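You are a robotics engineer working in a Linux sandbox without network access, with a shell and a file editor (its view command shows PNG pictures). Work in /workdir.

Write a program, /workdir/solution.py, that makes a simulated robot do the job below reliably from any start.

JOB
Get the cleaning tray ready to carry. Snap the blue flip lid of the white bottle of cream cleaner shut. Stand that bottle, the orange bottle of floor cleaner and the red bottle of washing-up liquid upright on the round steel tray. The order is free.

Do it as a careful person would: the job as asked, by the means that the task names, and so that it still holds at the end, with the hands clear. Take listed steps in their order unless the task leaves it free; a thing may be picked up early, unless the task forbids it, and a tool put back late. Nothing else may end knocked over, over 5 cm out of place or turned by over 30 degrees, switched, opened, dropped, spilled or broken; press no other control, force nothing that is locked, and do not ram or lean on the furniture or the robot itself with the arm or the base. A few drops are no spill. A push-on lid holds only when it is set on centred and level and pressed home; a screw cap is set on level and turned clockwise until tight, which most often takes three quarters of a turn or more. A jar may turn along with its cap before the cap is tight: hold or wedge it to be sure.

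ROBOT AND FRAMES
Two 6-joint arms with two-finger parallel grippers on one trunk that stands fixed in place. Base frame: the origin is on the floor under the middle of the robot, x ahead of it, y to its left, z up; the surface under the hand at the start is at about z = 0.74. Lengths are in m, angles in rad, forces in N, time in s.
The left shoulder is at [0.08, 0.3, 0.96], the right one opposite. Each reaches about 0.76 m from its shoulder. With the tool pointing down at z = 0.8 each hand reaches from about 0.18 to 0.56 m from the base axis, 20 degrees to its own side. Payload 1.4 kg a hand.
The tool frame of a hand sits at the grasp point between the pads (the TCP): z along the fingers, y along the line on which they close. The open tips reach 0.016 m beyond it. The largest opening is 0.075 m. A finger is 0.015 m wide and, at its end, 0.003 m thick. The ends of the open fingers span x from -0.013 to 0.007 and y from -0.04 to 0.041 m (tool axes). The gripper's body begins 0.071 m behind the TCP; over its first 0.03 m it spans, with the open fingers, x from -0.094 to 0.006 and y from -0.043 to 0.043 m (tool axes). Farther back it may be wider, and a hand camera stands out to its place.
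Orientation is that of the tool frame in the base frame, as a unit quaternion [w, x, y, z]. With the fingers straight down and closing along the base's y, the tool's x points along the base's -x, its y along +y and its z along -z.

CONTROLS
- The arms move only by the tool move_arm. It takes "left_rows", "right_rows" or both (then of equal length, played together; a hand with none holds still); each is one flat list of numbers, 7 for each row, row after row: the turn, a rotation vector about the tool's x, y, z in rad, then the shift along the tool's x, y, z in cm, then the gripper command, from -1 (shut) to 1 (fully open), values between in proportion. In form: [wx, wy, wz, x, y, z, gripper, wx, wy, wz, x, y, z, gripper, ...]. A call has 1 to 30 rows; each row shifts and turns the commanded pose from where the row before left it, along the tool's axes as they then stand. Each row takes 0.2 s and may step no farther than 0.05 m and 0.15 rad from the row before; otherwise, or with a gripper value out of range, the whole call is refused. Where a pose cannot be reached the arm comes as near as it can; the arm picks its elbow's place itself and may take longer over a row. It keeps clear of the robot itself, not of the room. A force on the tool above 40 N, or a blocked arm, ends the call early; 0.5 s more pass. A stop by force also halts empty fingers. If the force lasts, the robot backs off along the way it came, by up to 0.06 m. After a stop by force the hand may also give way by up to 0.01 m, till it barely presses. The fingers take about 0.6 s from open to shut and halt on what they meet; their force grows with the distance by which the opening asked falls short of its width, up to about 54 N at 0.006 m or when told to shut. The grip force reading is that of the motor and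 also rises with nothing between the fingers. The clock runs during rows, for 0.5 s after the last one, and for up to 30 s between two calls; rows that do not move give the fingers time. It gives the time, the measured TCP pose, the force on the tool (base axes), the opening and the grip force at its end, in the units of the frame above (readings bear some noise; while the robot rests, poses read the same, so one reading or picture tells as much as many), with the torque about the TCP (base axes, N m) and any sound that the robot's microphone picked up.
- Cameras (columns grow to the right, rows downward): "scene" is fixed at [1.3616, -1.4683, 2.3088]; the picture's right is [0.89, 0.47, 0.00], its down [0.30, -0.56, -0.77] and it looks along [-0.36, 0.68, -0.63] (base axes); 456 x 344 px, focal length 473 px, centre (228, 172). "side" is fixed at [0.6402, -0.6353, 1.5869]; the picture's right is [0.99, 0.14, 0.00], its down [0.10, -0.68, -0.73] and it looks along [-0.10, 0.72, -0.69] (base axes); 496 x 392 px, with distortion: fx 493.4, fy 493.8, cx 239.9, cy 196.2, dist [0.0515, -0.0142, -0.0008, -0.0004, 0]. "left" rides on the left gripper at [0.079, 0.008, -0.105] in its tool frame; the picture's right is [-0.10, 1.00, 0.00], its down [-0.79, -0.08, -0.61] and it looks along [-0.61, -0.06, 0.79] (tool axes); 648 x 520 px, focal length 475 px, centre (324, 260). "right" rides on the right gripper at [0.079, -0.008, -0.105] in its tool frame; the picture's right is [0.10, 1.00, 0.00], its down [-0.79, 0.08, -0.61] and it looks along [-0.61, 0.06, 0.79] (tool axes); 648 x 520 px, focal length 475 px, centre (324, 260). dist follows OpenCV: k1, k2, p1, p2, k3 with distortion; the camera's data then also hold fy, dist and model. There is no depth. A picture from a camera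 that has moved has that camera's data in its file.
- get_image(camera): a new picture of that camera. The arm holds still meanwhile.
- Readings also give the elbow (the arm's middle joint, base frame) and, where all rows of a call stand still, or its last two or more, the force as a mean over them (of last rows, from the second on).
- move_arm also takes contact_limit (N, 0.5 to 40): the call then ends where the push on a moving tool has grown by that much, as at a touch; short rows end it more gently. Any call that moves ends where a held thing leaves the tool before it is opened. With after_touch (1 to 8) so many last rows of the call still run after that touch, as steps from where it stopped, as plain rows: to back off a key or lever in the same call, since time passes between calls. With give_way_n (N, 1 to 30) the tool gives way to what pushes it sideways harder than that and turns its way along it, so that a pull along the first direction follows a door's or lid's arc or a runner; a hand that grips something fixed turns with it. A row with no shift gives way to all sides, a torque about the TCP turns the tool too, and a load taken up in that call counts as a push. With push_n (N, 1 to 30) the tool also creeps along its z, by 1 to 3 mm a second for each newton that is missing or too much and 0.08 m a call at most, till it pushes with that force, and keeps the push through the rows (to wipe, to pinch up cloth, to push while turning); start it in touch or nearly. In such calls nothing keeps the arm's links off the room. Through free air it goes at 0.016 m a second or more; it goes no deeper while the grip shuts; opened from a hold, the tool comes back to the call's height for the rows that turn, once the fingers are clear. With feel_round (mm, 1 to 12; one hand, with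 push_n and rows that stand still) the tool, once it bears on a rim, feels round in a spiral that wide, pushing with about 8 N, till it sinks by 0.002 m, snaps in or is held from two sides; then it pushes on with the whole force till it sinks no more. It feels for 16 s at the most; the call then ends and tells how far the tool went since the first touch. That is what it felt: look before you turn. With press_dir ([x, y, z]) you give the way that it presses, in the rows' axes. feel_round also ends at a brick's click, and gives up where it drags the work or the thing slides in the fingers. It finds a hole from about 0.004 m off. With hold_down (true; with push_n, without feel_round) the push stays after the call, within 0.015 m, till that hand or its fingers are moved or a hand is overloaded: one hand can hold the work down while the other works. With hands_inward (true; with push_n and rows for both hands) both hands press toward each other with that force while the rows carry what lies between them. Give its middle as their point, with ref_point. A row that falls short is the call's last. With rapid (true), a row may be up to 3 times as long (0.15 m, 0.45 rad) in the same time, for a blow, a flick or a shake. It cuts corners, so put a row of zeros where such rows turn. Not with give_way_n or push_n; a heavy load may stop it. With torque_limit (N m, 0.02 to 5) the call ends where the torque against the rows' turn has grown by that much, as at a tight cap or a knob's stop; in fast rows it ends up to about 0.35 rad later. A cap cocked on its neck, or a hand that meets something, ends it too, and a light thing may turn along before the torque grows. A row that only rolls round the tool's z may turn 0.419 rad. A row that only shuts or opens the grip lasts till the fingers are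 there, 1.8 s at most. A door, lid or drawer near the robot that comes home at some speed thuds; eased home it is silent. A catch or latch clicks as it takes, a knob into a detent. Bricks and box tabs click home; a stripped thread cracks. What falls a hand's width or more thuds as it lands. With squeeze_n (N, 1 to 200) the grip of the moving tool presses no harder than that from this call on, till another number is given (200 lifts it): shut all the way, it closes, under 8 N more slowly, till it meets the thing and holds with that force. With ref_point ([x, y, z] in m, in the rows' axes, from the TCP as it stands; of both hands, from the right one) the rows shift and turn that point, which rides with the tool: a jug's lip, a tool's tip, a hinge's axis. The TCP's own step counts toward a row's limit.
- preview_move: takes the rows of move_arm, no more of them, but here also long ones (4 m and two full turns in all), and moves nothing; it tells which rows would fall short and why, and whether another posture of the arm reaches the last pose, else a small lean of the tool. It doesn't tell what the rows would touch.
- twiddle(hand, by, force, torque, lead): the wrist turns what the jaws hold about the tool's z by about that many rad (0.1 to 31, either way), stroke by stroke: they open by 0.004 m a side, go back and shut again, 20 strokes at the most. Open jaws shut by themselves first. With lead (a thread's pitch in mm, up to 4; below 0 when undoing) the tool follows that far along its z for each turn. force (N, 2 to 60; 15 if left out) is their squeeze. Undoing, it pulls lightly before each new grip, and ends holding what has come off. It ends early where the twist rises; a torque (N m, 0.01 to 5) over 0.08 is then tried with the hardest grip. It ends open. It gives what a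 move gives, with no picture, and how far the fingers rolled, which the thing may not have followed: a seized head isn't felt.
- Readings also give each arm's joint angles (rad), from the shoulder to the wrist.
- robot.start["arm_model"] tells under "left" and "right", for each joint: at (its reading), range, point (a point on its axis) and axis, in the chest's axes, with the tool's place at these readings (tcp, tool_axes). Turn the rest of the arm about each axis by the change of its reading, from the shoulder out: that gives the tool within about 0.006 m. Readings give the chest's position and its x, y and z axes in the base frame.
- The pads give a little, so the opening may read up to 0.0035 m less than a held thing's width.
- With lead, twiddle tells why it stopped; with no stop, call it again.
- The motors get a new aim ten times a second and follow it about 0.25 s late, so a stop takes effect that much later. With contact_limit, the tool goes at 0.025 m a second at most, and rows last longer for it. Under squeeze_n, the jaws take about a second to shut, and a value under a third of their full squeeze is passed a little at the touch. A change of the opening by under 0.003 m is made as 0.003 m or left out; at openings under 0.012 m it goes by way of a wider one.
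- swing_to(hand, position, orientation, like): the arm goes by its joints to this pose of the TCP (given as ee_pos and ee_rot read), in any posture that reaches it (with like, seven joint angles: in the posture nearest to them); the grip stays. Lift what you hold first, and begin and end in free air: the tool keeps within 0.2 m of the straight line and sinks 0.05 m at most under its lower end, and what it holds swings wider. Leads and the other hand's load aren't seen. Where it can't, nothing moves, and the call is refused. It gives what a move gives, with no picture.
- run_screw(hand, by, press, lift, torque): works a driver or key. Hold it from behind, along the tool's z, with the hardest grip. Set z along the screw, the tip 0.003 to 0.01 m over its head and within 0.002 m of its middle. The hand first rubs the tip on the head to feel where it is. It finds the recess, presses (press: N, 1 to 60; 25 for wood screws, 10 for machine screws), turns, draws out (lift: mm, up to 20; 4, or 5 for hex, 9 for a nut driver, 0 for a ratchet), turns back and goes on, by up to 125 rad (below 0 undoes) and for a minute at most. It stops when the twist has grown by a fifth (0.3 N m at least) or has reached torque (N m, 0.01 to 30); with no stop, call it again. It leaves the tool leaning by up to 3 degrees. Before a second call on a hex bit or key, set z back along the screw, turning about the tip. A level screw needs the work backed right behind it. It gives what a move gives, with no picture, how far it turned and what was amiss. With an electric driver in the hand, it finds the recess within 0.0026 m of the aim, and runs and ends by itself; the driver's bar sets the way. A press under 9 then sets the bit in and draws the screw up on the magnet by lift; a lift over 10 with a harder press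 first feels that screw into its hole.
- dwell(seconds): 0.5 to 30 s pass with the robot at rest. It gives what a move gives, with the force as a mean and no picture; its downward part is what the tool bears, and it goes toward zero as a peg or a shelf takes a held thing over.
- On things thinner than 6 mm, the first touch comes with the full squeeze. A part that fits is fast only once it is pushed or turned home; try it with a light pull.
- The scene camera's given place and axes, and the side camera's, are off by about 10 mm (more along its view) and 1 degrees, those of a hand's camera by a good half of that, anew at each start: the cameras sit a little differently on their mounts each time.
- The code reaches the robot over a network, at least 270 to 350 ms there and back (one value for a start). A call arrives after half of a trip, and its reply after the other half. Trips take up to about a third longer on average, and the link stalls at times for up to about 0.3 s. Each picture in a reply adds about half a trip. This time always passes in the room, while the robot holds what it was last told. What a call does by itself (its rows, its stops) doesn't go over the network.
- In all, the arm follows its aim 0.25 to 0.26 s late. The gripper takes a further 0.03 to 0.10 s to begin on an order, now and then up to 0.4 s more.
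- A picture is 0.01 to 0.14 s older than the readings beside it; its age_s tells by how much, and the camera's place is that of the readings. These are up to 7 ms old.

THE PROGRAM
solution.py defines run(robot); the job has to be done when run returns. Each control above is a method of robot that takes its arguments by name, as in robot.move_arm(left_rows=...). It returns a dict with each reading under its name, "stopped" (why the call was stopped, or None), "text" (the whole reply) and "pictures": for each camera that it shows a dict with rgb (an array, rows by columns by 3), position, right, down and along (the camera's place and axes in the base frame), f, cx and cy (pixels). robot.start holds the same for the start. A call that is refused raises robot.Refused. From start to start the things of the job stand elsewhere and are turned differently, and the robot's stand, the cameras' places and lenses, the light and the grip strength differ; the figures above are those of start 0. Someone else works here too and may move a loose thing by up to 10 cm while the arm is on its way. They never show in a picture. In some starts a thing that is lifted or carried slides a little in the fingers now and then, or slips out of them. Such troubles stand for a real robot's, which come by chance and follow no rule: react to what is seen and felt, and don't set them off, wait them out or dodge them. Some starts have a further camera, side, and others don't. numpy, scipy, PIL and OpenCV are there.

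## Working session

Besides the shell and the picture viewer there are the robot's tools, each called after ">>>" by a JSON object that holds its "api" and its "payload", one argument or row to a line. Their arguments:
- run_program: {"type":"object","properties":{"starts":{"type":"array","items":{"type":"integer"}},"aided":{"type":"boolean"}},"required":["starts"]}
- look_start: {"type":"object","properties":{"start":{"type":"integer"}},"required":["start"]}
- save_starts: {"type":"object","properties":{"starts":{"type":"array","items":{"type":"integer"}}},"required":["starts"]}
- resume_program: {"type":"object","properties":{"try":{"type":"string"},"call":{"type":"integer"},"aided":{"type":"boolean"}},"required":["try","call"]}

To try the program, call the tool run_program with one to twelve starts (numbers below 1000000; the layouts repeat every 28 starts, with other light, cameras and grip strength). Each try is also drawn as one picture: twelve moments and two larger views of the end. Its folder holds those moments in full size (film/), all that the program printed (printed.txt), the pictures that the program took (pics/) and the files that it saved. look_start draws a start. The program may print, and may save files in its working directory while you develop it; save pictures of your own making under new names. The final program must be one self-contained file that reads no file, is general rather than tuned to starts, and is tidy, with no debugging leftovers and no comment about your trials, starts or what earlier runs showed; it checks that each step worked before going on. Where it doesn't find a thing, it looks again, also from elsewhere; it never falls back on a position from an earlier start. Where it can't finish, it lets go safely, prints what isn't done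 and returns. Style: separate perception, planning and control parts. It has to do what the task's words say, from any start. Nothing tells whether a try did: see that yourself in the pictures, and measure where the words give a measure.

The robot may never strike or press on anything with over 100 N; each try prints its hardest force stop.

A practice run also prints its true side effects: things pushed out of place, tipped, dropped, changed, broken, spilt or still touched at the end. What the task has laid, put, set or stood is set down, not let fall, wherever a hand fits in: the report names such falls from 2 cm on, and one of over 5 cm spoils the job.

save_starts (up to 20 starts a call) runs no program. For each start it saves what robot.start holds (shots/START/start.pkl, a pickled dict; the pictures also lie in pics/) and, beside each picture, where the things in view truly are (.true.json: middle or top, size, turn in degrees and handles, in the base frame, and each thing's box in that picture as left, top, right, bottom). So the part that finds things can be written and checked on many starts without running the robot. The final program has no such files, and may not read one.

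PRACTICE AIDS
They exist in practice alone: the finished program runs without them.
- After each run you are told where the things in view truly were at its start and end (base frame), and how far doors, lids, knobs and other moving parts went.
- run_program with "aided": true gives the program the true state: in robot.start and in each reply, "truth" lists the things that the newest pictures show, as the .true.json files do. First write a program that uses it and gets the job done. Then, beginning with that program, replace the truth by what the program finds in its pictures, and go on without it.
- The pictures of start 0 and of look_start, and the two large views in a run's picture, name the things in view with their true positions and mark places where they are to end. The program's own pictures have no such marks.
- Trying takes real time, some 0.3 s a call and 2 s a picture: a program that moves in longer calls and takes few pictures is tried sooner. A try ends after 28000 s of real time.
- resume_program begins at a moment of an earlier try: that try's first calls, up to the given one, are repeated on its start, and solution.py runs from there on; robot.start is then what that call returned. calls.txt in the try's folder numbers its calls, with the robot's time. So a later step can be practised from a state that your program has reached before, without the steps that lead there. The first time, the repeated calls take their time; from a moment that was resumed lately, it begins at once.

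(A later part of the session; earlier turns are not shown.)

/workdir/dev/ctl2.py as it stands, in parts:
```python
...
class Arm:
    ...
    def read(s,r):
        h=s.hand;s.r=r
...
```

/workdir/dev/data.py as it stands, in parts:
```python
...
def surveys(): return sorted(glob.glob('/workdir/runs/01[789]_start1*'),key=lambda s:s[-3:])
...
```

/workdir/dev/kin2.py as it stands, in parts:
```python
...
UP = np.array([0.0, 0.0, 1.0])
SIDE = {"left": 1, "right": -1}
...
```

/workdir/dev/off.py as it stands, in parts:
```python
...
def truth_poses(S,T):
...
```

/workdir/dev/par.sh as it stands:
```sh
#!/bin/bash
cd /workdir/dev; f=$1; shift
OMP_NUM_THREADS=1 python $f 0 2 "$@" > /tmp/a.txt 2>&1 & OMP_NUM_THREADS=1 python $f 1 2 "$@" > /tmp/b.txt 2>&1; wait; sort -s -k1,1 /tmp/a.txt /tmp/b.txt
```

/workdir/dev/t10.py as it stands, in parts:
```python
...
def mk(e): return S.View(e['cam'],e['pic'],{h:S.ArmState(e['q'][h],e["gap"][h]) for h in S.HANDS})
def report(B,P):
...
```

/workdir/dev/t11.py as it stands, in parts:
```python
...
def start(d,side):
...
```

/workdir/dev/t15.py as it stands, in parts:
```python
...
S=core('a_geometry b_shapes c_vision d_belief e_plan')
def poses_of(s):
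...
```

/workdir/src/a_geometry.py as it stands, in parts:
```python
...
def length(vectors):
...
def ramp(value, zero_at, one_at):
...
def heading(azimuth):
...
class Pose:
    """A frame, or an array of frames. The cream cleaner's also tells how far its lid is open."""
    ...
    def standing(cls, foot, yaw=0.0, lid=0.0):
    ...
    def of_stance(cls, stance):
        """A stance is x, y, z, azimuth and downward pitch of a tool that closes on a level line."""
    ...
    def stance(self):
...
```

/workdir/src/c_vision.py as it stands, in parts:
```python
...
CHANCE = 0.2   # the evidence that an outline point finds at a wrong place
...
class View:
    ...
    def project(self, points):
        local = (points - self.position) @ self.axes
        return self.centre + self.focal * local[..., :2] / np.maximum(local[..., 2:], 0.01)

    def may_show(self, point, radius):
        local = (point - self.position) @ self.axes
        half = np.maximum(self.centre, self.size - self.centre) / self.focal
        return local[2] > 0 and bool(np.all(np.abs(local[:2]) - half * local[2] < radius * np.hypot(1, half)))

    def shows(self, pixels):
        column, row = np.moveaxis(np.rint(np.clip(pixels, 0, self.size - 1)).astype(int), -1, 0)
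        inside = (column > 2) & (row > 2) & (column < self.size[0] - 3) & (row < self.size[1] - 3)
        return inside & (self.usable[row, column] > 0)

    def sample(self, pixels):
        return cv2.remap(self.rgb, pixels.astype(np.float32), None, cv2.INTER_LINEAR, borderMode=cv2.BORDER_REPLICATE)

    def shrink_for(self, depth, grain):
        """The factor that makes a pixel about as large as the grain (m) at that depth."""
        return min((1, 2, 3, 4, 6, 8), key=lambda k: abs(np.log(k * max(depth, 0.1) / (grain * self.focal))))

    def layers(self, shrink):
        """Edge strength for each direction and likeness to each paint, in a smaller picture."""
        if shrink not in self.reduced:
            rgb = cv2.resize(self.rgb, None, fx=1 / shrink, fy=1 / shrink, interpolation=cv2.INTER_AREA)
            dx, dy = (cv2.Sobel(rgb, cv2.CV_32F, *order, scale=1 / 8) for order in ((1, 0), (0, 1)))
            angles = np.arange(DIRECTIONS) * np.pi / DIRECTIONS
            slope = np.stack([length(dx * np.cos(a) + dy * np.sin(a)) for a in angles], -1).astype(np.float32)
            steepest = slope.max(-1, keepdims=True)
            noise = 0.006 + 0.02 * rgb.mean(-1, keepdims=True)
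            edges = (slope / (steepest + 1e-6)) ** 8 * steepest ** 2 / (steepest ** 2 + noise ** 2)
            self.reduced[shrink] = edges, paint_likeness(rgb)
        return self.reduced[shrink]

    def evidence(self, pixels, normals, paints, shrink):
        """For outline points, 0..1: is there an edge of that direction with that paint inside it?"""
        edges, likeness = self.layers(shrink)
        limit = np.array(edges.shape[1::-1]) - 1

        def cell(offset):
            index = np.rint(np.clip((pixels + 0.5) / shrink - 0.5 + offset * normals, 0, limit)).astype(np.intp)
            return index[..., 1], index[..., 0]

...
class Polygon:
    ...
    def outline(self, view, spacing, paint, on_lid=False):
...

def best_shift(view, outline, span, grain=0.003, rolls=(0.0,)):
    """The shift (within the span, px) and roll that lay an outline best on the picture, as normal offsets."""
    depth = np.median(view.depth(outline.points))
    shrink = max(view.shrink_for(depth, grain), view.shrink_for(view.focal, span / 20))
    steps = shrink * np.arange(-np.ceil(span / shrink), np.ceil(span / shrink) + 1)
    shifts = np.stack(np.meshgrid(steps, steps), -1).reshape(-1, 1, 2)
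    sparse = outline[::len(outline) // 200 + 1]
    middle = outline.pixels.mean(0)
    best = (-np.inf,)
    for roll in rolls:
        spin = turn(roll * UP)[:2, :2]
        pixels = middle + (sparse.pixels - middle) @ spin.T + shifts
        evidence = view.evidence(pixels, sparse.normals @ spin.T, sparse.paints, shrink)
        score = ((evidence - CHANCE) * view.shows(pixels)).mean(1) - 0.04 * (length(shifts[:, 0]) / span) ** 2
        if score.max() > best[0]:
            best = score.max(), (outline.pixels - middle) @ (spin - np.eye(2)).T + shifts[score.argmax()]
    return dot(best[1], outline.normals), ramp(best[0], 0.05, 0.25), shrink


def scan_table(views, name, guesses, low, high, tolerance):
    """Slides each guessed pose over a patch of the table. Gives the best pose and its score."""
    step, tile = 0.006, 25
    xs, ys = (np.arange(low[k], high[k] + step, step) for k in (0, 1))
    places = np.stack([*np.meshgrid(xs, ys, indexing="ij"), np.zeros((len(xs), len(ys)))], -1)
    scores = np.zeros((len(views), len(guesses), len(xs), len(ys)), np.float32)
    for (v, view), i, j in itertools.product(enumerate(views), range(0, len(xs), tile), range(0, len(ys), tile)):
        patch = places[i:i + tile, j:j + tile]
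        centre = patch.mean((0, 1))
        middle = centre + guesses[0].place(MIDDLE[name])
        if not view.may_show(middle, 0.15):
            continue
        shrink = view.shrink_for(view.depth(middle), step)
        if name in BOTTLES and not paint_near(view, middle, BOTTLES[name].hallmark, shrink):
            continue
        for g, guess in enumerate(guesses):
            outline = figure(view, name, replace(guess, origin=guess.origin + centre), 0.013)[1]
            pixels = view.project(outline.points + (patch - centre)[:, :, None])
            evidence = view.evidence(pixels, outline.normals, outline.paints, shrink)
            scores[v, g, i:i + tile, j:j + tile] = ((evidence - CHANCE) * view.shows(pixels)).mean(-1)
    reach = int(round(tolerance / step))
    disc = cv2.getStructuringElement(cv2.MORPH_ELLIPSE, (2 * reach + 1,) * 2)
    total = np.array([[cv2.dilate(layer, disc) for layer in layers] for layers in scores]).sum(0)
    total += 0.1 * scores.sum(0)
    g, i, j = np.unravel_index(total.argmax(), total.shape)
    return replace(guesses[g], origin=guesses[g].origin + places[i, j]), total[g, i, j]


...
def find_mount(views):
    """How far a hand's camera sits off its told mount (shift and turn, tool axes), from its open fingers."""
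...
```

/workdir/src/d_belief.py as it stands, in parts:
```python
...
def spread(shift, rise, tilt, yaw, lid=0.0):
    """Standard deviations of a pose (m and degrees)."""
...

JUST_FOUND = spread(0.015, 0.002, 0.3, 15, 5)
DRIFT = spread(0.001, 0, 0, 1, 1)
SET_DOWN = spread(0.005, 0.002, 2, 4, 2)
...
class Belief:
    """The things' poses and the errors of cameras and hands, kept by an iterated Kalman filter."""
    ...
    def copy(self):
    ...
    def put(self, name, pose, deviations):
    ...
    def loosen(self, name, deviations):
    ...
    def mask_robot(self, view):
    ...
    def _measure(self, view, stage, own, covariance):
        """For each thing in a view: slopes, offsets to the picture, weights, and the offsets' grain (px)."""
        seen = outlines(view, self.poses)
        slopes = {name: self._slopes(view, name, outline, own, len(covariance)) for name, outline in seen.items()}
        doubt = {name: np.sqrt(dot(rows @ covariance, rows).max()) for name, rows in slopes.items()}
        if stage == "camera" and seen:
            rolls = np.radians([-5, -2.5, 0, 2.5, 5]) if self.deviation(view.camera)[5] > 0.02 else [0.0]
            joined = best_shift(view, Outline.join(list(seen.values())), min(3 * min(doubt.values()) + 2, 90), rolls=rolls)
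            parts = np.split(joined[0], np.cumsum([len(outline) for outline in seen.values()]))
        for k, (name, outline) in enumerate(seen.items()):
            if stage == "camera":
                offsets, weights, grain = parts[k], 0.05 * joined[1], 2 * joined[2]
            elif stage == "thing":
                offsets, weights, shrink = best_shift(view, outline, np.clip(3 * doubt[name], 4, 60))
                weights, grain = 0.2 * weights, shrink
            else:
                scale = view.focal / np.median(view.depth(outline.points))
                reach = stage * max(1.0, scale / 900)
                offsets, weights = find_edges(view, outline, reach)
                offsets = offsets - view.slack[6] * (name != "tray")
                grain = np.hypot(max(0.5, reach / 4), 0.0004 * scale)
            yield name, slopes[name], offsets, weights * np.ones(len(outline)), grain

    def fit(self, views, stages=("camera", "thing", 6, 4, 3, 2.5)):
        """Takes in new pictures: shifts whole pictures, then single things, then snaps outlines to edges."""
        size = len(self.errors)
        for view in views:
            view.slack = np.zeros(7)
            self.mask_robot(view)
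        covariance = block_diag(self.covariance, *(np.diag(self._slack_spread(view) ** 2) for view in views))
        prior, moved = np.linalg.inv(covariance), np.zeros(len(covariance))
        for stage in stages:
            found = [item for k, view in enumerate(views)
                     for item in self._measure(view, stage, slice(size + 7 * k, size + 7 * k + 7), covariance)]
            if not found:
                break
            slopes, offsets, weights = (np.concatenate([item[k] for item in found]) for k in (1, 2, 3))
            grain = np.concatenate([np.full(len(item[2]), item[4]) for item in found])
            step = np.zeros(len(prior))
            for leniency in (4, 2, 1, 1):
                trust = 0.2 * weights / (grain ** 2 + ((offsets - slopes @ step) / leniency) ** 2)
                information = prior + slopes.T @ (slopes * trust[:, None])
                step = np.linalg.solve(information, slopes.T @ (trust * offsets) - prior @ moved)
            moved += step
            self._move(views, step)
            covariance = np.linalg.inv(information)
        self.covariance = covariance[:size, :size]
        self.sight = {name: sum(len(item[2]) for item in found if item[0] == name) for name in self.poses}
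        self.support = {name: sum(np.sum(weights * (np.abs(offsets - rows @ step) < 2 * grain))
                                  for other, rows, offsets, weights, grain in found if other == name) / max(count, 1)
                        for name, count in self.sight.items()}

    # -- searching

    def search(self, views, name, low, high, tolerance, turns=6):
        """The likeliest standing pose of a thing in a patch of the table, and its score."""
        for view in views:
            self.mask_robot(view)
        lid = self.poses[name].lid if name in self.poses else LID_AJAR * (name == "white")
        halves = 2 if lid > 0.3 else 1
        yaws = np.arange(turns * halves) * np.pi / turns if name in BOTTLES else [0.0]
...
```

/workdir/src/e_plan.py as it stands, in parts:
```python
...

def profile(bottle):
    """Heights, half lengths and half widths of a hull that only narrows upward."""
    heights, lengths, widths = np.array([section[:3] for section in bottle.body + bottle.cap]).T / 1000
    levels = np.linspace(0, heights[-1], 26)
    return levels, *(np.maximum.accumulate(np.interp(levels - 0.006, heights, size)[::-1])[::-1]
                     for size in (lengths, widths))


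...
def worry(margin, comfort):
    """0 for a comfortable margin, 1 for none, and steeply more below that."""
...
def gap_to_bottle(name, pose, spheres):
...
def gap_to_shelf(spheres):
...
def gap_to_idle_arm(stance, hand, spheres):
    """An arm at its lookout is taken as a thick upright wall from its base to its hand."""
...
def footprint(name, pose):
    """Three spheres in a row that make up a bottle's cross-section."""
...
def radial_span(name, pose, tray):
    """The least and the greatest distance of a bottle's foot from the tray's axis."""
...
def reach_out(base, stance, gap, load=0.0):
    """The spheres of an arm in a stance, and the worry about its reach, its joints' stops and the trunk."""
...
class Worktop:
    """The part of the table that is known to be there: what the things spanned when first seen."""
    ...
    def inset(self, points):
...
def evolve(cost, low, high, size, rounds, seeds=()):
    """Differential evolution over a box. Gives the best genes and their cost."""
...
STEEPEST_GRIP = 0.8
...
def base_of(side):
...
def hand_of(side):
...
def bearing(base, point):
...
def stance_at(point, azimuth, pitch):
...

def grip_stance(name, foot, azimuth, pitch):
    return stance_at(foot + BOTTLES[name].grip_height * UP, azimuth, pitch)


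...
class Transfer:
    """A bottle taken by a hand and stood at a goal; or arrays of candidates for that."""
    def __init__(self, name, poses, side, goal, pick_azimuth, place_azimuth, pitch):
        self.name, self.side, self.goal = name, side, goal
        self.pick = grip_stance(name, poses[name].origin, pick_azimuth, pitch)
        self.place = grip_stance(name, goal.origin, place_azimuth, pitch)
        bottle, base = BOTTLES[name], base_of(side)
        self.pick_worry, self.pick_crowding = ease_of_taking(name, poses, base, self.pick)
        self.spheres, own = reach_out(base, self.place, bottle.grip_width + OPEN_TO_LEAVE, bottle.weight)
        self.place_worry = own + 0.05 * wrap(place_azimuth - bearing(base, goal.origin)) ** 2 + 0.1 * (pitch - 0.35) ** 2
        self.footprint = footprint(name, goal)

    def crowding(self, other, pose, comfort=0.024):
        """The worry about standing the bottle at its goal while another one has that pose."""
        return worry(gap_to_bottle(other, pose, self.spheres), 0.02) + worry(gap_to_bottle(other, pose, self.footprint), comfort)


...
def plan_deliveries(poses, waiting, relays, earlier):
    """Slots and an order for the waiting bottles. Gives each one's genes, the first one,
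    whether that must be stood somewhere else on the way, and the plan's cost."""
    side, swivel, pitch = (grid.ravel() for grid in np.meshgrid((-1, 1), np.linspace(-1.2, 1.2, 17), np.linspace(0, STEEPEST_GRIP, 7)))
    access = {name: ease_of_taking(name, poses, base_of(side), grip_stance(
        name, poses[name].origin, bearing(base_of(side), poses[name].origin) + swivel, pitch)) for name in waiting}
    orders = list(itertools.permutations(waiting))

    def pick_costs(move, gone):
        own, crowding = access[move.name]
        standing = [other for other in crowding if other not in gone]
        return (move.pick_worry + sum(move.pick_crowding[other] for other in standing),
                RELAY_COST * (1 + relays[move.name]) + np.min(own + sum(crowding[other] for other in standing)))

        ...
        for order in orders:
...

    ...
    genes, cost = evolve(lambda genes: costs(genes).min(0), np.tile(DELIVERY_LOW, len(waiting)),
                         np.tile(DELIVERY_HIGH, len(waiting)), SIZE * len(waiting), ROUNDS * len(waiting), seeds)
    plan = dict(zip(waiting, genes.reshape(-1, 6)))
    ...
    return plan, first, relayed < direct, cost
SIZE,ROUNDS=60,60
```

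```bash
cd /workdir && python - <<'EOF'
p='/workdir/src/e_plan.py';s=open(p).read()
s=s.replace("SIZE * len(waiting), ROUNDS * len(waiting), seeds)","25 * len(waiting), 100 * len(waiting), seeds)").replace("SIZE,ROUNDS=60,60\n","")
s=s.replace('''def grip_stance(name, foot, azimuth, pitch):
    return stance_at(foot + BOTTLES[name].grip_height * UP, azimuth, pitch)
''','''def grip_stance(name, pose, azimuth, pitch):
    return stance_at(pose.place(BOTTLES[name].grip_height * UP), azimuth, pitch)
''').replace("grip_stance(name, poses[name].origin,","grip_stance(name, poses[name],").replace("grip_stance(name, goal.origin,","grip_stance(name, goal,").replace("        name, poses[name].origin, bearing","        name, poses[name], bearing")
s+='''

def resting_worry(move, poses, worktop):
    """The worry about standing a bottle on the bare table."""
    return (move.place_worry + worry(worktop.inset(move.goal.origin) + 0.015, 0.03)
            + worry(radial_span(move.name, move.goal, poses["tray"])[0] - TRAY_RADIUS - 0.01, 0.04)
            + worry(gap_to_shelf(move.footprint), 0.06) + 0.2 * length(move.goal.origin - poses[move.name].origin)
            + sum(move.crowding(other, poses[other], 0.06) for other in BOTTLES if other != move.name))


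def plan_relay(name, poses, worktop, next_step):
    """A transfer to a spot on the table from where the next step, given as a worry about the poses, is easy."""
    def transfer(genes):
        x, y, pick_swivel, place_swivel, pitch, side = np.moveaxis(genes, -1, 0)
        foot = np.stack([x, y, TABLE + 0 * x], -1)
        pick, place = bearing(base_of(side), poses[name].origin) + pick_swivel, bearing(base_of(side), foot) + place_swivel
        return Transfer(name, poses, side, Pose.standing(foot, poses[name].yaw + place - pick, poses[name].lid), pick, place, pitch)

    def cost(genes):
        move = transfer(genes)
        return move.taking_worry + resting_worry(move, poses, worktop) + next_step({**poses, name: move.goal})

    genes, least = evolve(cost, np.r_[worktop.low, -1.2, -1.2, 0, -1], np.r_[worktop.high, 1.2, 1.2, STEEPEST_GRIP, 1], 120, 100)
    return transfer(genes), least


def plan_rest(name, hand, stance, poses, worktop):
    """A transfer that takes a held bottle to the nearest free spot on the table."""
    def transfer(genes):
        x, y, place = np.moveaxis(genes, -1, 0)
        goal = Pose.standing(np.stack([x, y, TABLE + 0 * x], -1), poses[name].yaw + place - stance[3], poses[name].lid)
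        return Transfer(name, poses, SIDE[hand], goal, stance[3], place, stance[4])

    return transfer(evolve(lambda genes: resting_worry(transfer(genes), poses, worktop),
                           np.r_[worktop.low, -2], np.r_[worktop.high, 2], 80, 50)[0])


# ======================================================================================
# Planning: the lid
# ======================================================================================

FINGERTIP = np.array([FINGER_UNDERSIDE, 0, TIP_REACH])
LID_STROKE = np.array([[0, 0.058, 0.27], [0, 0.056, 0.235], [0, 0.035, 0.235], [0, 0.015, 0.235], [0, -0.005, 0.235]])
LID_PRESS = np.array([0, -0.01, LID_TOP + 0.003])   # like the stroke: the fingertip's place in the bottle's frame
HARDEST_PRESS = 32.0


def fingertip_stance(point, azimuth, pitch):
    return stance_at(point - Pose.of_stance(stance_at(0 * point, azimuth, pitch)).place(FINGERTIP), azimuth, pitch)


def pressing_worry(poses, side, swivel, pitch):
    """The worry about folding the lid over with a fingertip and pressing it home."""
    bottle, base = poses["white"], base_of(side)
    azimuth = bearing(base, bottle.origin) + swivel
    along_stroke = -dot(heading(azimuth), bottle.axes[..., 1])
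    total = worry(along_stroke + 0.35, 0.7) + 0.1 * swivel ** 2 + 0.5 * (pitch - 0.85) ** 2
    for point, load in ((LID_STROKE[0], 0), (LID_STROKE[1], 0), (LID_PRESS, -HARDEST_PRESS)):
        spheres, own = reach_out(base, fingertip_stance(bottle.place(point), azimuth, pitch), 0.0, load)
        total = total + own + sum(worry(gap_to_bottle(other, poses[other], spheres), 0.025) for other in ("orange", "red"))
    return total


def plan_press(poses):
    """The hand, azimuth and pitch for shutting the lid, and the worry about it."""
    (side, swivel, pitch), least = evolve(lambda genes: pressing_worry(poses, *genes.T),
                                          np.array([-1, -1.3, 0.2]), np.array([1, 1.3, 1.2]), 80, 30)
    return hand_of(side), bearing(base_of(side), poses["white"].origin) + swivel, pitch, least


# ======================================================================================
# Planning: ways through the air
# ======================================================================================

LOW_CARRY, HIGH_CARRY = 0.022, 0.066   # the foot's height over the table, away from the tray and over its rim


def lookout(hand, azimuth, radius=0.27, height=1.09, pitch=np.radians(72)):
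    """A stance high over the table from which the hand's camera looks out over it."""
    return stance_at(BASE[hand] * [1, 1, 0] + radius * heading(azimuth) + height * UP, azimuth, pitch)


def plan_lookout(hand, targets, busy):
    """The lookout that faces the targets best and leaves room for the other arm's stances."""
    spheres = reach_out(BASE[OTHER[hand]], np.array(busy), FULL_GAP)[0]
    wanted = np.mean(bearing(BASE[hand], np.array(targets)))
    return min((lookout(hand, azimuth) for azimuth in np.radians(np.arange(-70, 71, 5))),
               key=lambda stance: abs(stance[3] - wanted) + 50 * worry(gap_to_idle_arm(stance, hand, spheres).min(), 0.07))


class Way:
    """The search for a clear way between two stances, with or without a bottle in the hand."""

    def __init__(self, hand, gap, poses, idle, worktop, held=None):
        self.hand, self.gap, self.poses, self.idle, self.worktop, self.held = hand, gap, poses, idle, worktop, held

    def plan(self, start, goal):
        """The stances to hop through."""
        self.start, self.goal = start, goal
        span = np.tile([0.25, 0.25, 0, 0.6, 0] if self.held else [0.25, 0.25, 0.25, 0.8, 0.6], 2)
        genes = evolve(self._cost, -span, span, 32, 30, [0 * span])[0]
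        stances = self._stances(genes, 40)
        steps, clearance, strain = self._survey(stances)
        if clearance.min() < min(0.004, clearance[0] - 0.003) or strain.max() > max(1.5, strain[0] + 0.5):
            raise Trouble(f"no clear way for the {self.hand} hand")
        longest = np.clip(1.5 * clearance[1:], 0.03, 0.05 if self.held else 0.13)
        chosen = []
        for leg, effort in enumerate(np.cumsum((steps / longest).reshape(3, -1), 1)):
            marks = np.linspace(0, effort[-1], int(np.ceil(effort[-1])) + 1)[1:]
            chosen += list(40 * leg + 1 + np.searchsorted(effort, marks - 1e-9))
        return stances[chosen]

    def _carried(self, stances):
        pose = self.poses[self.held]
        return Pose.standing(stances[..., :3] - BOTTLES[self.held].grip_height * UP, pose.yaw + stances[..., 3] - self.start[3])

    def _stances(self, genes, count):
        """Points along three legs whose two corners the genes shift off the straight line."""
        shares = np.linspace(0, 3, 3 * count + 1)[:, None]
        corners = np.maximum(1 - np.abs(shares - [1, 2]), 0) @ genes.reshape(*genes.shape[:-1], 2, 5)
        stances = self.start + shares / 3 * (self.goal - self.start) + corners
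        if self.held:
            to_rim = radial_span(self.held, self._carried(stances), self.poses["tray"])[0] - TRAY_RADIUS
            lift = LOW_CARRY + (HIGH_CARRY - LOW_CARRY) * ramp(to_rim, 0.055, 0.02)
            stances[..., 2] = TABLE + lift + BOTTLES[self.held].grip_height
        return stances

    def _survey(self, stances):
        """Along a way: the lengths of its steps, its clearance, and the worry about the arm's reach."""
        spheres, strain = reach_out(BASE[self.hand], stances, self.gap, BOTTLES[self.held].weight if self.held else 0)
        bodies = [spheres] + ([footprint(self.held, self._carried(stances))] if self.held else [])
        gaps = [gap_to_bottle(name, self.poses[name], body) for name in BOTTLES if name != self.held for body in bodies]
        gaps += [gap_to_idle_arm(self.idle, OTHER[self.hand], spheres), gap_to_shelf(bodies[-1]),
                 (spheres[0][..., 2] - spheres[1]).min(-1) - TABLE - TRAY_HEIGHT]
        return length(np.diff(spheres[0], axis=-3)).max(-1), np.min(gaps, 0), strain

    def _cost(self, genes):
        stances = self._stances(genes, 12)
        steps, clearance, strain = self._survey(stances)
        price = 1 + 8 * strain + 8 * worry(clearance, 0.05) + 40 * worry(clearance, 0.015)
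        if self.held:
            height = stances[..., 2] - TABLE - LOW_CARRY - BOTTLES[self.held].grip_height
            price = price + 30 * height + 3 * worry(self.worktop.inset(stances) + 0.05, 0.05)
        return (steps * (price[..., 1:] + price[..., :-1]) / 2).sum(-1)
'''
s=s.replace('''        self.footprint = footprint(name, goal)
''','''        self.footprint = footprint(name, goal)

    @property
    def taking_worry(self):
        return self.pick_worry + sum(self.pick_crowding.values())
''')
s=s.replace('''def profile(bottle):''','''class Trouble(Exception):
    """A step cannot be planned, or did not go as planned."""


def profile(bottle):''',1)
open(p,'w').write(s)

p='/workdir/src/d_belief.py';s=open(p).read()
a=s.index('        if stage == "camera" and seen:');b=s.index('        for k, (name, outline) in enumerate(seen.items()):')
s=s[:a]+s[b:]
s=s.replace('''        for k, (name, outline) in enumerate(seen.items()):
            if stage == "camera":
                offsets, weights, grain = parts[k], 0.05 * joined[1], 2 * joined[2]
            elif stage == "thing":
''','''        for name, outline in seen.items():
            if stage is None:
''')
s=s.replace('''    def fit(self, views, stages=("camera", "thing", 6, 4, 3, 2.5)):
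        """Takes in new pictures: shifts whole pictures, then single things, then snaps outlines to edges."""
''','''    def fit(self, views, slides=2):
        """Takes in new pictures: first slides whole outlines into place, then snaps them to ever nearer edges."""
''').replace('for stage in stages:','for stage in [None] * slides + [6, 6, 4, 4, 3, 2.5]:')
s=s.replace('''        self.covariance = covariance[:size, :size]
''','''        self.covariance = covariance[:size, :size]
''')
s=s[:s.index('    # -- searching')]+'''        return self

    # -- searching

    def _search(self, views, name, low, high, tolerance, turns):
        """The likeliest standing pose of a thing in a patch of the table."""
        for view in views:
            self.mask_robot(view)
        lid = self.poses[name].lid if name in self.poses else LID_AJAR * (name == "white")
        yaws = np.arange(turns * (2 if lid > LID_NEARLY_SHUT else 1)) * np.pi / turns if name in BOTTLES else [0.0]
        return scan_table(views, name, [Pose.standing(TABLE * UP, yaw, lid) for yaw in yaws], low, high, tolerance)[0]

    def _reconsider(self, views, names, radius, slides):
        """Seeks the named things anew around where they seem to be, and takes the poses that fit better."""
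        best = self.copy().fit(views, slides)
        centres = {name: best.poses[name].origin for name in names}
        found = {name: best._search(views, name, centre - radius, centre + radius, 0.006, 9) for name, centre in centres.items()}
        for name, pose in found.items():
            rival = self.copy()
            rival.put(name, pose, JUST_FOUND)
            if rival.fit(views, slides).support[name] > best.support[name] + 0.03:
                self.put(name, pose, JUST_FOUND)
                best = rival

    def discover(self, views, names, low, high):
        """Finds things of which nothing is known."""
        for name in names:
            self.put(name, self._search(views, name, low, high, 0.04, 3), ROUGHLY_FOUND)
        self._reconsider(views, [name for name in names if name in BOTTLES], 0.02, 4)
        self.fit(views, 4)

    def follow(self, views, held=None):
        """Takes in new pictures. What has left its place is sought in the neighbourhood."""
        for name in THINGS:
            self.loosen(name, DRIFT)
        trial = self.copy().fit(views)
        doubtful = [name for name in trial.doubtful(0.42) if name != held]
        if doubtful:
            self._reconsider(views, doubtful, 0.13, 2)
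            trial = self.copy().fit(views)
        vars(self).update(vars(trial))

    def doubtful(self, least):
        """The things that the last pictures should show well, but that have less support than that in them."""
        return [name for name in THINGS if self.sight[name] > 40 and self.support[name] < least]
'''
s=s.replace("for name, count in self.sight.items()}\n\n        return self","for name, count in self.sight.items()}\n        return self")
s=s.replace('''JUST_FOUND = spread(0.015, 0.002, 0.3, 15, 5)
''','''ROUGHLY_FOUND = spread(0.025, 0.002, 0.3, 25, 3)
JUST_FOUND = spread(0.01, 0.003, 0.3, 12, 3)
''')
open(p,'w').write(s)
p='/workdir/src/c_vision.py';s=open(p).read()
a=s.index('def best_shift');b=s.index('def scan_table')
s=s[:a]+'''def best_shift(view, outline, span, grain=0.003):
    """The shift within the span (px) that lays an outline best on the picture.
    Gives the offsets along its normals, how sure that is (0..1), and the shift's step (px)."""
    depth = np.median(view.depth(outline.points))
    shrink = max(view.shrink_for(depth, grain), view.shrink_for(view.focal, span / 20))
    steps = shrink * np.arange(-np.ceil(span / shrink), np.ceil(span / shrink) + 1)
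    shifts = np.stack(np.meshgrid(steps, steps), -1).reshape(-1, 2)
    sparse = outline[::len(outline) // 200 + 1]
    pixels = sparse.pixels + shifts[:, None]
    evidence = view.evidence(pixels, sparse.normals, sparse.paints, shrink)
    score = ((evidence - CHANCE) * view.shows(pixels)).mean(1) - 0.04 * (length(shifts) / span) ** 2
    return outline.normals @ shifts[score.argmax()], ramp(score.max(), 0.05, 0.25), shrink


'''+s[b:]
open(p,'w').write(s)
EOF
cat > dev/t16.py <<'EOF'
from t15 import *
from dataclasses import replace
for s in range(28)[int(sys.argv[1])::int(sys.argv[2])]:
    P=poses_of(s);P['white']=replace(P['white'],lid=S.LID_AJAR);t0=time.time()
    h,az,pitch,c=S.plan_press(P);b=S.bearing(S.BASE[h],P['white'].origin)
    row=f"{s:02d} {h[0]} sw {np.degrees(az-b):4.0f} p{np.degrees(pitch):3.0f} along {-S.heading(az)@P['white'].axes[:,1]:5.2f} c {c:.2f}"
    st=S.fingertip_stance(P['white'].place(S.LID_STROKE[0]),az,pitch);idle=S.plan_lookout(S.OTHER[h],[P['white'].origin],[st]);W=S.Worktop(P)
    t0=time.time();w=S.Way(h,0.,P,idle,W);st=w.plan(S.lookout(h,0.),st);row+=f" idle {np.degrees(idle[3]):.0f} hops {len(st)} clr {w._survey(st)[1].min():.3f} {time.time()-t0:.1f}s"
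    print(row,flush=True)
EOF
dev/par.sh t16.py
cat > dev/t17.py <<'EOF'
from t10 import *
for d in surveys()[int(sys.argv[1])::int(sys.argv[2])]:
    V=load(d);T={}
    for v in V: T.update(v['truth'])
    P=truth_poses(S,T);views=[mk(e) for e in V if e['cam']!='side'];t0=time.time()
    B=S.Belief(['scene','side'])
    for h in S.HANDS: B.mounts[h]=S.find_mount([v for v in views if v.camera==h])
    B.discover(views,S.THINGS,(.05,-.7),(1.,.9))
    print(d[-3:],report(B,P),round(time.time()-t0,1),flush=True)
EOF
dev/par.sh t17.py
```

```text
00 l sw    0 p 49 along  0.86 c 0.00 idle 35 hops 4 clr 0.035 0.7s
01 l sw   -1 p 29 along  0.48 c 0.06 idle -5 hops 5 clr 0.035 0.7s
02 l sw  -21 p 37 along  0.11 c 0.08 idle 5 hops 6 clr 0.032 0.6s
03 r sw    0 p 49 along  0.37 c 0.00 idle -30 hops 5 clr 0.035 0.7s
04 l sw    0 p 49 along  0.89 c 0.00 idle 60 hops 3 clr 0.035 0.6s
05 r sw   47 p 46 along  0.20 c 0.08 idle -50 hops 5 clr 0.035 0.6s
06 r sw  -47 p 11 along -0.58 c 2.74 idle -40 hops 6 clr 0.032 0.6s
07 r sw   -0 p 49 along  0.54 c 0.00 idle -40 hops 4 clr 0.035 0.6s
08 l sw  -39 p 47 along  0.22 c 0.05 idle 40 hops 6 clr 0.035 0.5s
09 r sw   56 p 43 along  0.16 c 0.12 idle -50 hops 5 clr 0.035 0.5s
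10 l sw   -8 p 49 along  0.29 c 0.00 idle 60 hops 3 clr 0.035 0.5s
11 r sw   62 p 46 along  0.14 c 0.15 idle -60 hops 4 clr 0.035 0.5s
12 r sw   25 p 45 along  0.24 c 0.02 idle -35 hops 5 clr 0.035 0.7s
13 l sw  -20 p 63 along  0.15 c 0.08 idle 45 hops 4 clr 0.034 0.7s
14 l sw   -0 p 49 along  0.91 c 0.00 idle 35 hops 4 clr 0.035 0.6s
15 r sw   63 p 29 along -0.02 c 0.33 idle -45 hops 5 clr 0.035 0.6s
16 r sw   21 p 39 along  0.23 c 0.03 idle -40 hops 5 clr 0.035 0.7s
17 r sw   60 p 30 along  0.04 c 0.26 idle -45 hops 5 clr 0.035 0.7s
18 r sw    0 p 49 along  1.00 c 0.00 idle -40 hops 4 clr 0.035 0.7s
19 l sw  -42 p 15 along  0.07 c 0.30 idle 20 hops 6 clr 0.034 0.7s
20 r sw   52 p 11 along -0.26 c 1.00 idle -40 hops 6 clr 0.033 0.7s
21 r sw   12 p 49 along  0.28 c 0.01 idle -35 hops 5 clr 0.035 0.7s
22 r sw    0 p 49 along  0.37 c 0.00 idle -35 hops 5 clr 0.035 0.7s
23 r sw   65 p 30 along -0.08 c 0.43 idle -50 hops 5 clr 0.035 0.7s
24 r sw    6 p 17 along  0.22 c 0.17 idle -35 hops 5 clr 0.034 0.7s
25 l sw   -0 p 49 along  0.85 c 0.00 idle 10 hops 5 clr 0.035 0.7s
26 r sw    0 p 49 along  0.90 c 0.00 idle -20 hops 4 clr 0.035 0.7s
27 r sw    0 p 49 along  0.86 c 0.00 idle -60 hops 3 clr 0.035 0.7s
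112  | w   1,  3 y   1 s0.81 | o   1,  4 y   1 s0.68 | r  -0,  4 y  -4 s0.57 | t   2,  4 y   0 s0.86 17.0
113  | w  -1, -1 y  -1 s0.82 | o   1, -1 y   1 s0.75 | r   1, -2 y  -3 s0.76 | t   0, -2 y   0 s0.84 16.9
114  | w  -2,  1 y  -0 s0.79 | o  -3,  1 y  -0 s0.72 | r  -4,  1 y   1 s0.71 | t  -4,  3 y  -0 s0.67 16.1
115  | w   6,  1 y  -1 s0.66 | o   5,  0 y   1 s0.71 | r   6,  0 y   1 s0.65 | t   5, -1 y   0 s0.83 17.2
116  | w  -4,  3 y   1 s0.70 | o  -7,  5 y  -0 s0.69 | r  -7,  4 y   1 s0.72 | t  -7,  6 y  -0 s0.68 15.0
117  | w  -2, -0 y  -2 s0.56 | o  -3,  0 y   0 s0.62 | r  -4,  0 y   1 s0.64 | t  -4,  1 y  -0 s0.78 16.4
118  | w  -3,  4 y   0 s0.73 | o  -4,  2 y   1 s0.75 | r  -5,  1 y   0 s0.69 | t  -4,  4 y   0 s0.86 15.7
119  | w  -2, -0 y  -0 s0.65 | o  -1, -0 y   1 s0.64 | r   1,  0 y   1 s0.78 | t  -1, -1 y   0 s0.84 15.3
120  | w  -4,  1 y   0 s0.68 | o  -4,  1 y   1 s0.64 | r  -5,  4 y  -3 s0.47 | t  -3,  2 y  -0 s0.81 14.9
121  | w  -1, -1 y  -0 s0.73 | o  -1, -1 y  -1 s0.74 | r  -1,  0 y  -0 s0.67 | t   0, -0 y   0 s0.88 15.5
122  | w  -0,  0 y  -2 s0.67 | o  -0,  1 y  -1 s0.82 | r   0,  1 y   2 s0.67 | t  -1, -1 y   0 s0.80 14.3
123  | w   5,  3 y   0 s0.74 | o   4,  3 y   1 s0.69 | r   0,  5 y   1 s0.74 | t   4,  7 y  -0 s0.80 15.3
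124  | w   0,  2 y   0 s0.74 | o  -0,  3 y   1 s0.61 | r  -0,  3 y   1 s0.62 | t   3,  2 y   0 s0.82 16.6
125  | w  -0,  1 y   0 s0.69 | o   1,  2 y  -1 s0.56 | r   1,  4 y   0 s0.72 | t   2,  2 y  -0 s0.73 15.7
126  | w   1,  2 y   0 s0.63 | o   0,  2 y  -1 s0.67 | r  -1,  2 y  -2 s0.43 | t   1,  4 y   0 s0.87 14.4
127  | w  -5,  0 y  -0 s0.71 | o  -4,  0 y   0 s0.69 | r  -3,  1 y  12 s0.69 | t  -4, -0 y   0 s0.85 14.5
128  | w  -2, -1 y  -0 s0.68 | o  -1,  1 y  -1 s0.70 | r   1,  1 y   0 s0.62 | t  -0, -1 y  -0 s0.82 16.3
129  | w   0,  1 y  -1 s0.63 | o   2,  2 y   0 s0.63 | r   2,  1 y   2 s0.56 | t   1, -1 y   0 s0.77 15.1
130  | w  -0, -1 y   1 s0.74 | o  -2, -1 y   1 s0.66 | r  -1, -1 y   0 s0.55 | t  -0,  1 y   0 s0.85 17.2
131  | w   2,  1 y   0 s0.53 | o   1,  0 y   3 s0.75 | r   2,  1 y  -1 s0.52 | t   1,  0 y   0 s0.80 16.4
132  | w  -3, -3 y  -2 s0.75 | o  -2, -3 y  -0 s0.68 | r  -2, -2 y   0 s0.63 | t   0, -3 y   0 s0.86 18.6
133  | w  -3,  7 y  -1 s0.72 | o  -3,  5 y  -0 s0.64 | r  -2,  5 y   0 s0.79 | t  -2,  4 y  -0 s0.85 16.8
134  | w  -1, -4 y  -1 s0.69 | o  -1, -6 y  -0 s0.59 | r   0, -8 y  -1 s0.61 | t  -5, -7 y   0 s0.84 18.2
135  | w   2, -0 y  -1 s0.67 | o   2, -1 y  -2 s0.69 | r   3, -1 y  -1 s0.68 | t   2, -1 y   0 s0.83 16.2
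136  | w  -1, -4 y   0 s0.80 | o  -0, -2 y  -2 s0.73 | r   2,  0 y  -1 s0.76 | t   3, -4 y  -0 s0.84 16.6
137  | w   2,  1 y   0 s0.76 | o   3,  1 y   0 s0.62 | r   4,  0 y   3 s0.76 | t   4, -0 y  -0 s0.84 18.5
138  | w  -2, -1 y  -1 s0.78 | o  -3, -1 y  -0 s0.62 | r  -1, -3 y   2 s0.50 | t  -3, -3 y   0 s0.87 18.0
139  | w   8,  1 y  -0 s0.70 | o   6,  1 y   0 s0.75 | r   5,  4 y  -3 s0.58 | t   8,  5 y   0 s0.82 15.9
```

```bash
cd /workdir && wc -l src/*.py && sed -n '/def fit/,$p' src/d_belief.py
```

```text
  150 src/a_geometry.py
  112 src/b_shapes.py
  320 src/c_vision.py
  225 src/d_belief.py
  371 src/e_plan.py
 1178 total
    def fit(self, views, slides=2):
        """Takes in new pictures: first slides whole outlines into place, then snaps them to ever nearer edges."""
        size = len(self.errors)
        for view in views:
            view.slack = np.zeros(7)
            self.mask_robot(view)
        covariance = block_diag(self.covariance, *(np.diag(self._slack_spread(view) ** 2) for view in views))
        prior, moved = np.linalg.inv(covariance), np.zeros(len(covariance))
        for stage in [None] * slides + [6, 6, 4, 4, 3, 2.5]:
            found = [item for k, view in enumerate(views)
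                     for item in self._measure(view, stage, slice(size + 7 * k, size + 7 * k + 7), covariance)]
            if not found:
                break
            slopes, offsets, weights = (np.concatenate([item[k] for item in found]) for k in (1, 2, 3))
            grain = np.concatenate([np.full(len(item[2]), item[4]) for item in found])
            step = np.zeros(len(prior))
            for leniency in (4, 2, 1, 1):
                trust = 0.2 * weights / (grain ** 2 + ((offsets - slopes @ step) / leniency) ** 2)
                information = prior + slopes.T @ (slopes * trust[:, None])
                step = np.linalg.solve(information, slopes.T @ (trust * offsets) - prior @ moved)
            moved += step
            self._move(views, step)
            covariance = np.linalg.inv(information)
        self.covariance = covariance[:size, :size]
        self.sight = {name: sum(len(item[2]) for item in found if item[0] == name) for name in self.poses}
        self.support = {name: sum(np.sum(weights * (np.abs(offsets - rows @ step) < 2 * grain))
                                  for other, rows, offsets, weights, grain in found if other == name) / max(count, 1)
                        for name, count in self.sight.items()}
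        return self

    # -- searching

    def _search(self, views, name, low, high, tolerance, turns):
        """The likeliest standing pose of a thing in a patch of the table."""
        for view in views:
            self.mask_robot(view)
        lid = self.poses[name].lid if name in self.poses else LID_AJAR * (name == "white")
        yaws = np.arange(turns * (2 if lid > LID_NEARLY_SHUT else 1)) * np.pi / turns if name in BOTTLES else [0.0]
        return scan_table(views, name, [Pose.standing(TABLE * UP, yaw, lid) for yaw in yaws], low, high, tolerance)[0]

    def _reconsider(self, views, names, radius, slides):
        """Seeks the named things anew around where they seem to be, and takes the poses that fit better."""
        best = self.copy().fit(views, slides)
        centres = {name: best.poses[name].origin for name in names}
        found = {name: best._search(views, name, centre - radius, centre + radius, 0.006, 9) for name, centre in centres.items()}
        for name, pose in found.items():
            rival = self.copy()
            rival.put(name, pose, JUST_FOUND)
            if rival.fit(views, slides).support[name] > best.support[name] + 0.03:
                self.put(name, pose, JUST_FOUND)
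                best = rival

    def discover(self, views, names, low, high):
        """Finds things of which nothing is known."""
        for name in names:
            self.put(name, self._search(views, name, low, high, 0.04, 3), ROUGHLY_FOUND)
        self._reconsider(views, [name for name in names if name in BOTTLES], 0.02, 4)
        self.fit(views, 4)

    def follow(self, views, held=None):
        """Takes in new pictures. What has left its place is sought in the neighbourhood."""
        for name in THINGS:
            self.loosen(name, DRIFT)
        trial = self.copy().fit(views)
        doubtful = [name for name in trial.doubtful(0.42) if name != held]
        if doubtful:
            self._reconsider(views, doubtful, 0.13, 2)
            trial = self.copy().fit(views)
        vars(self).update(vars(trial))

    def doubtful(self, least):
        """The things that the last pictures should show well, but that have less support than that in them."""
        return [name for name in THINGS if self.sight[name] > 40 and self.support[name] < least]
```

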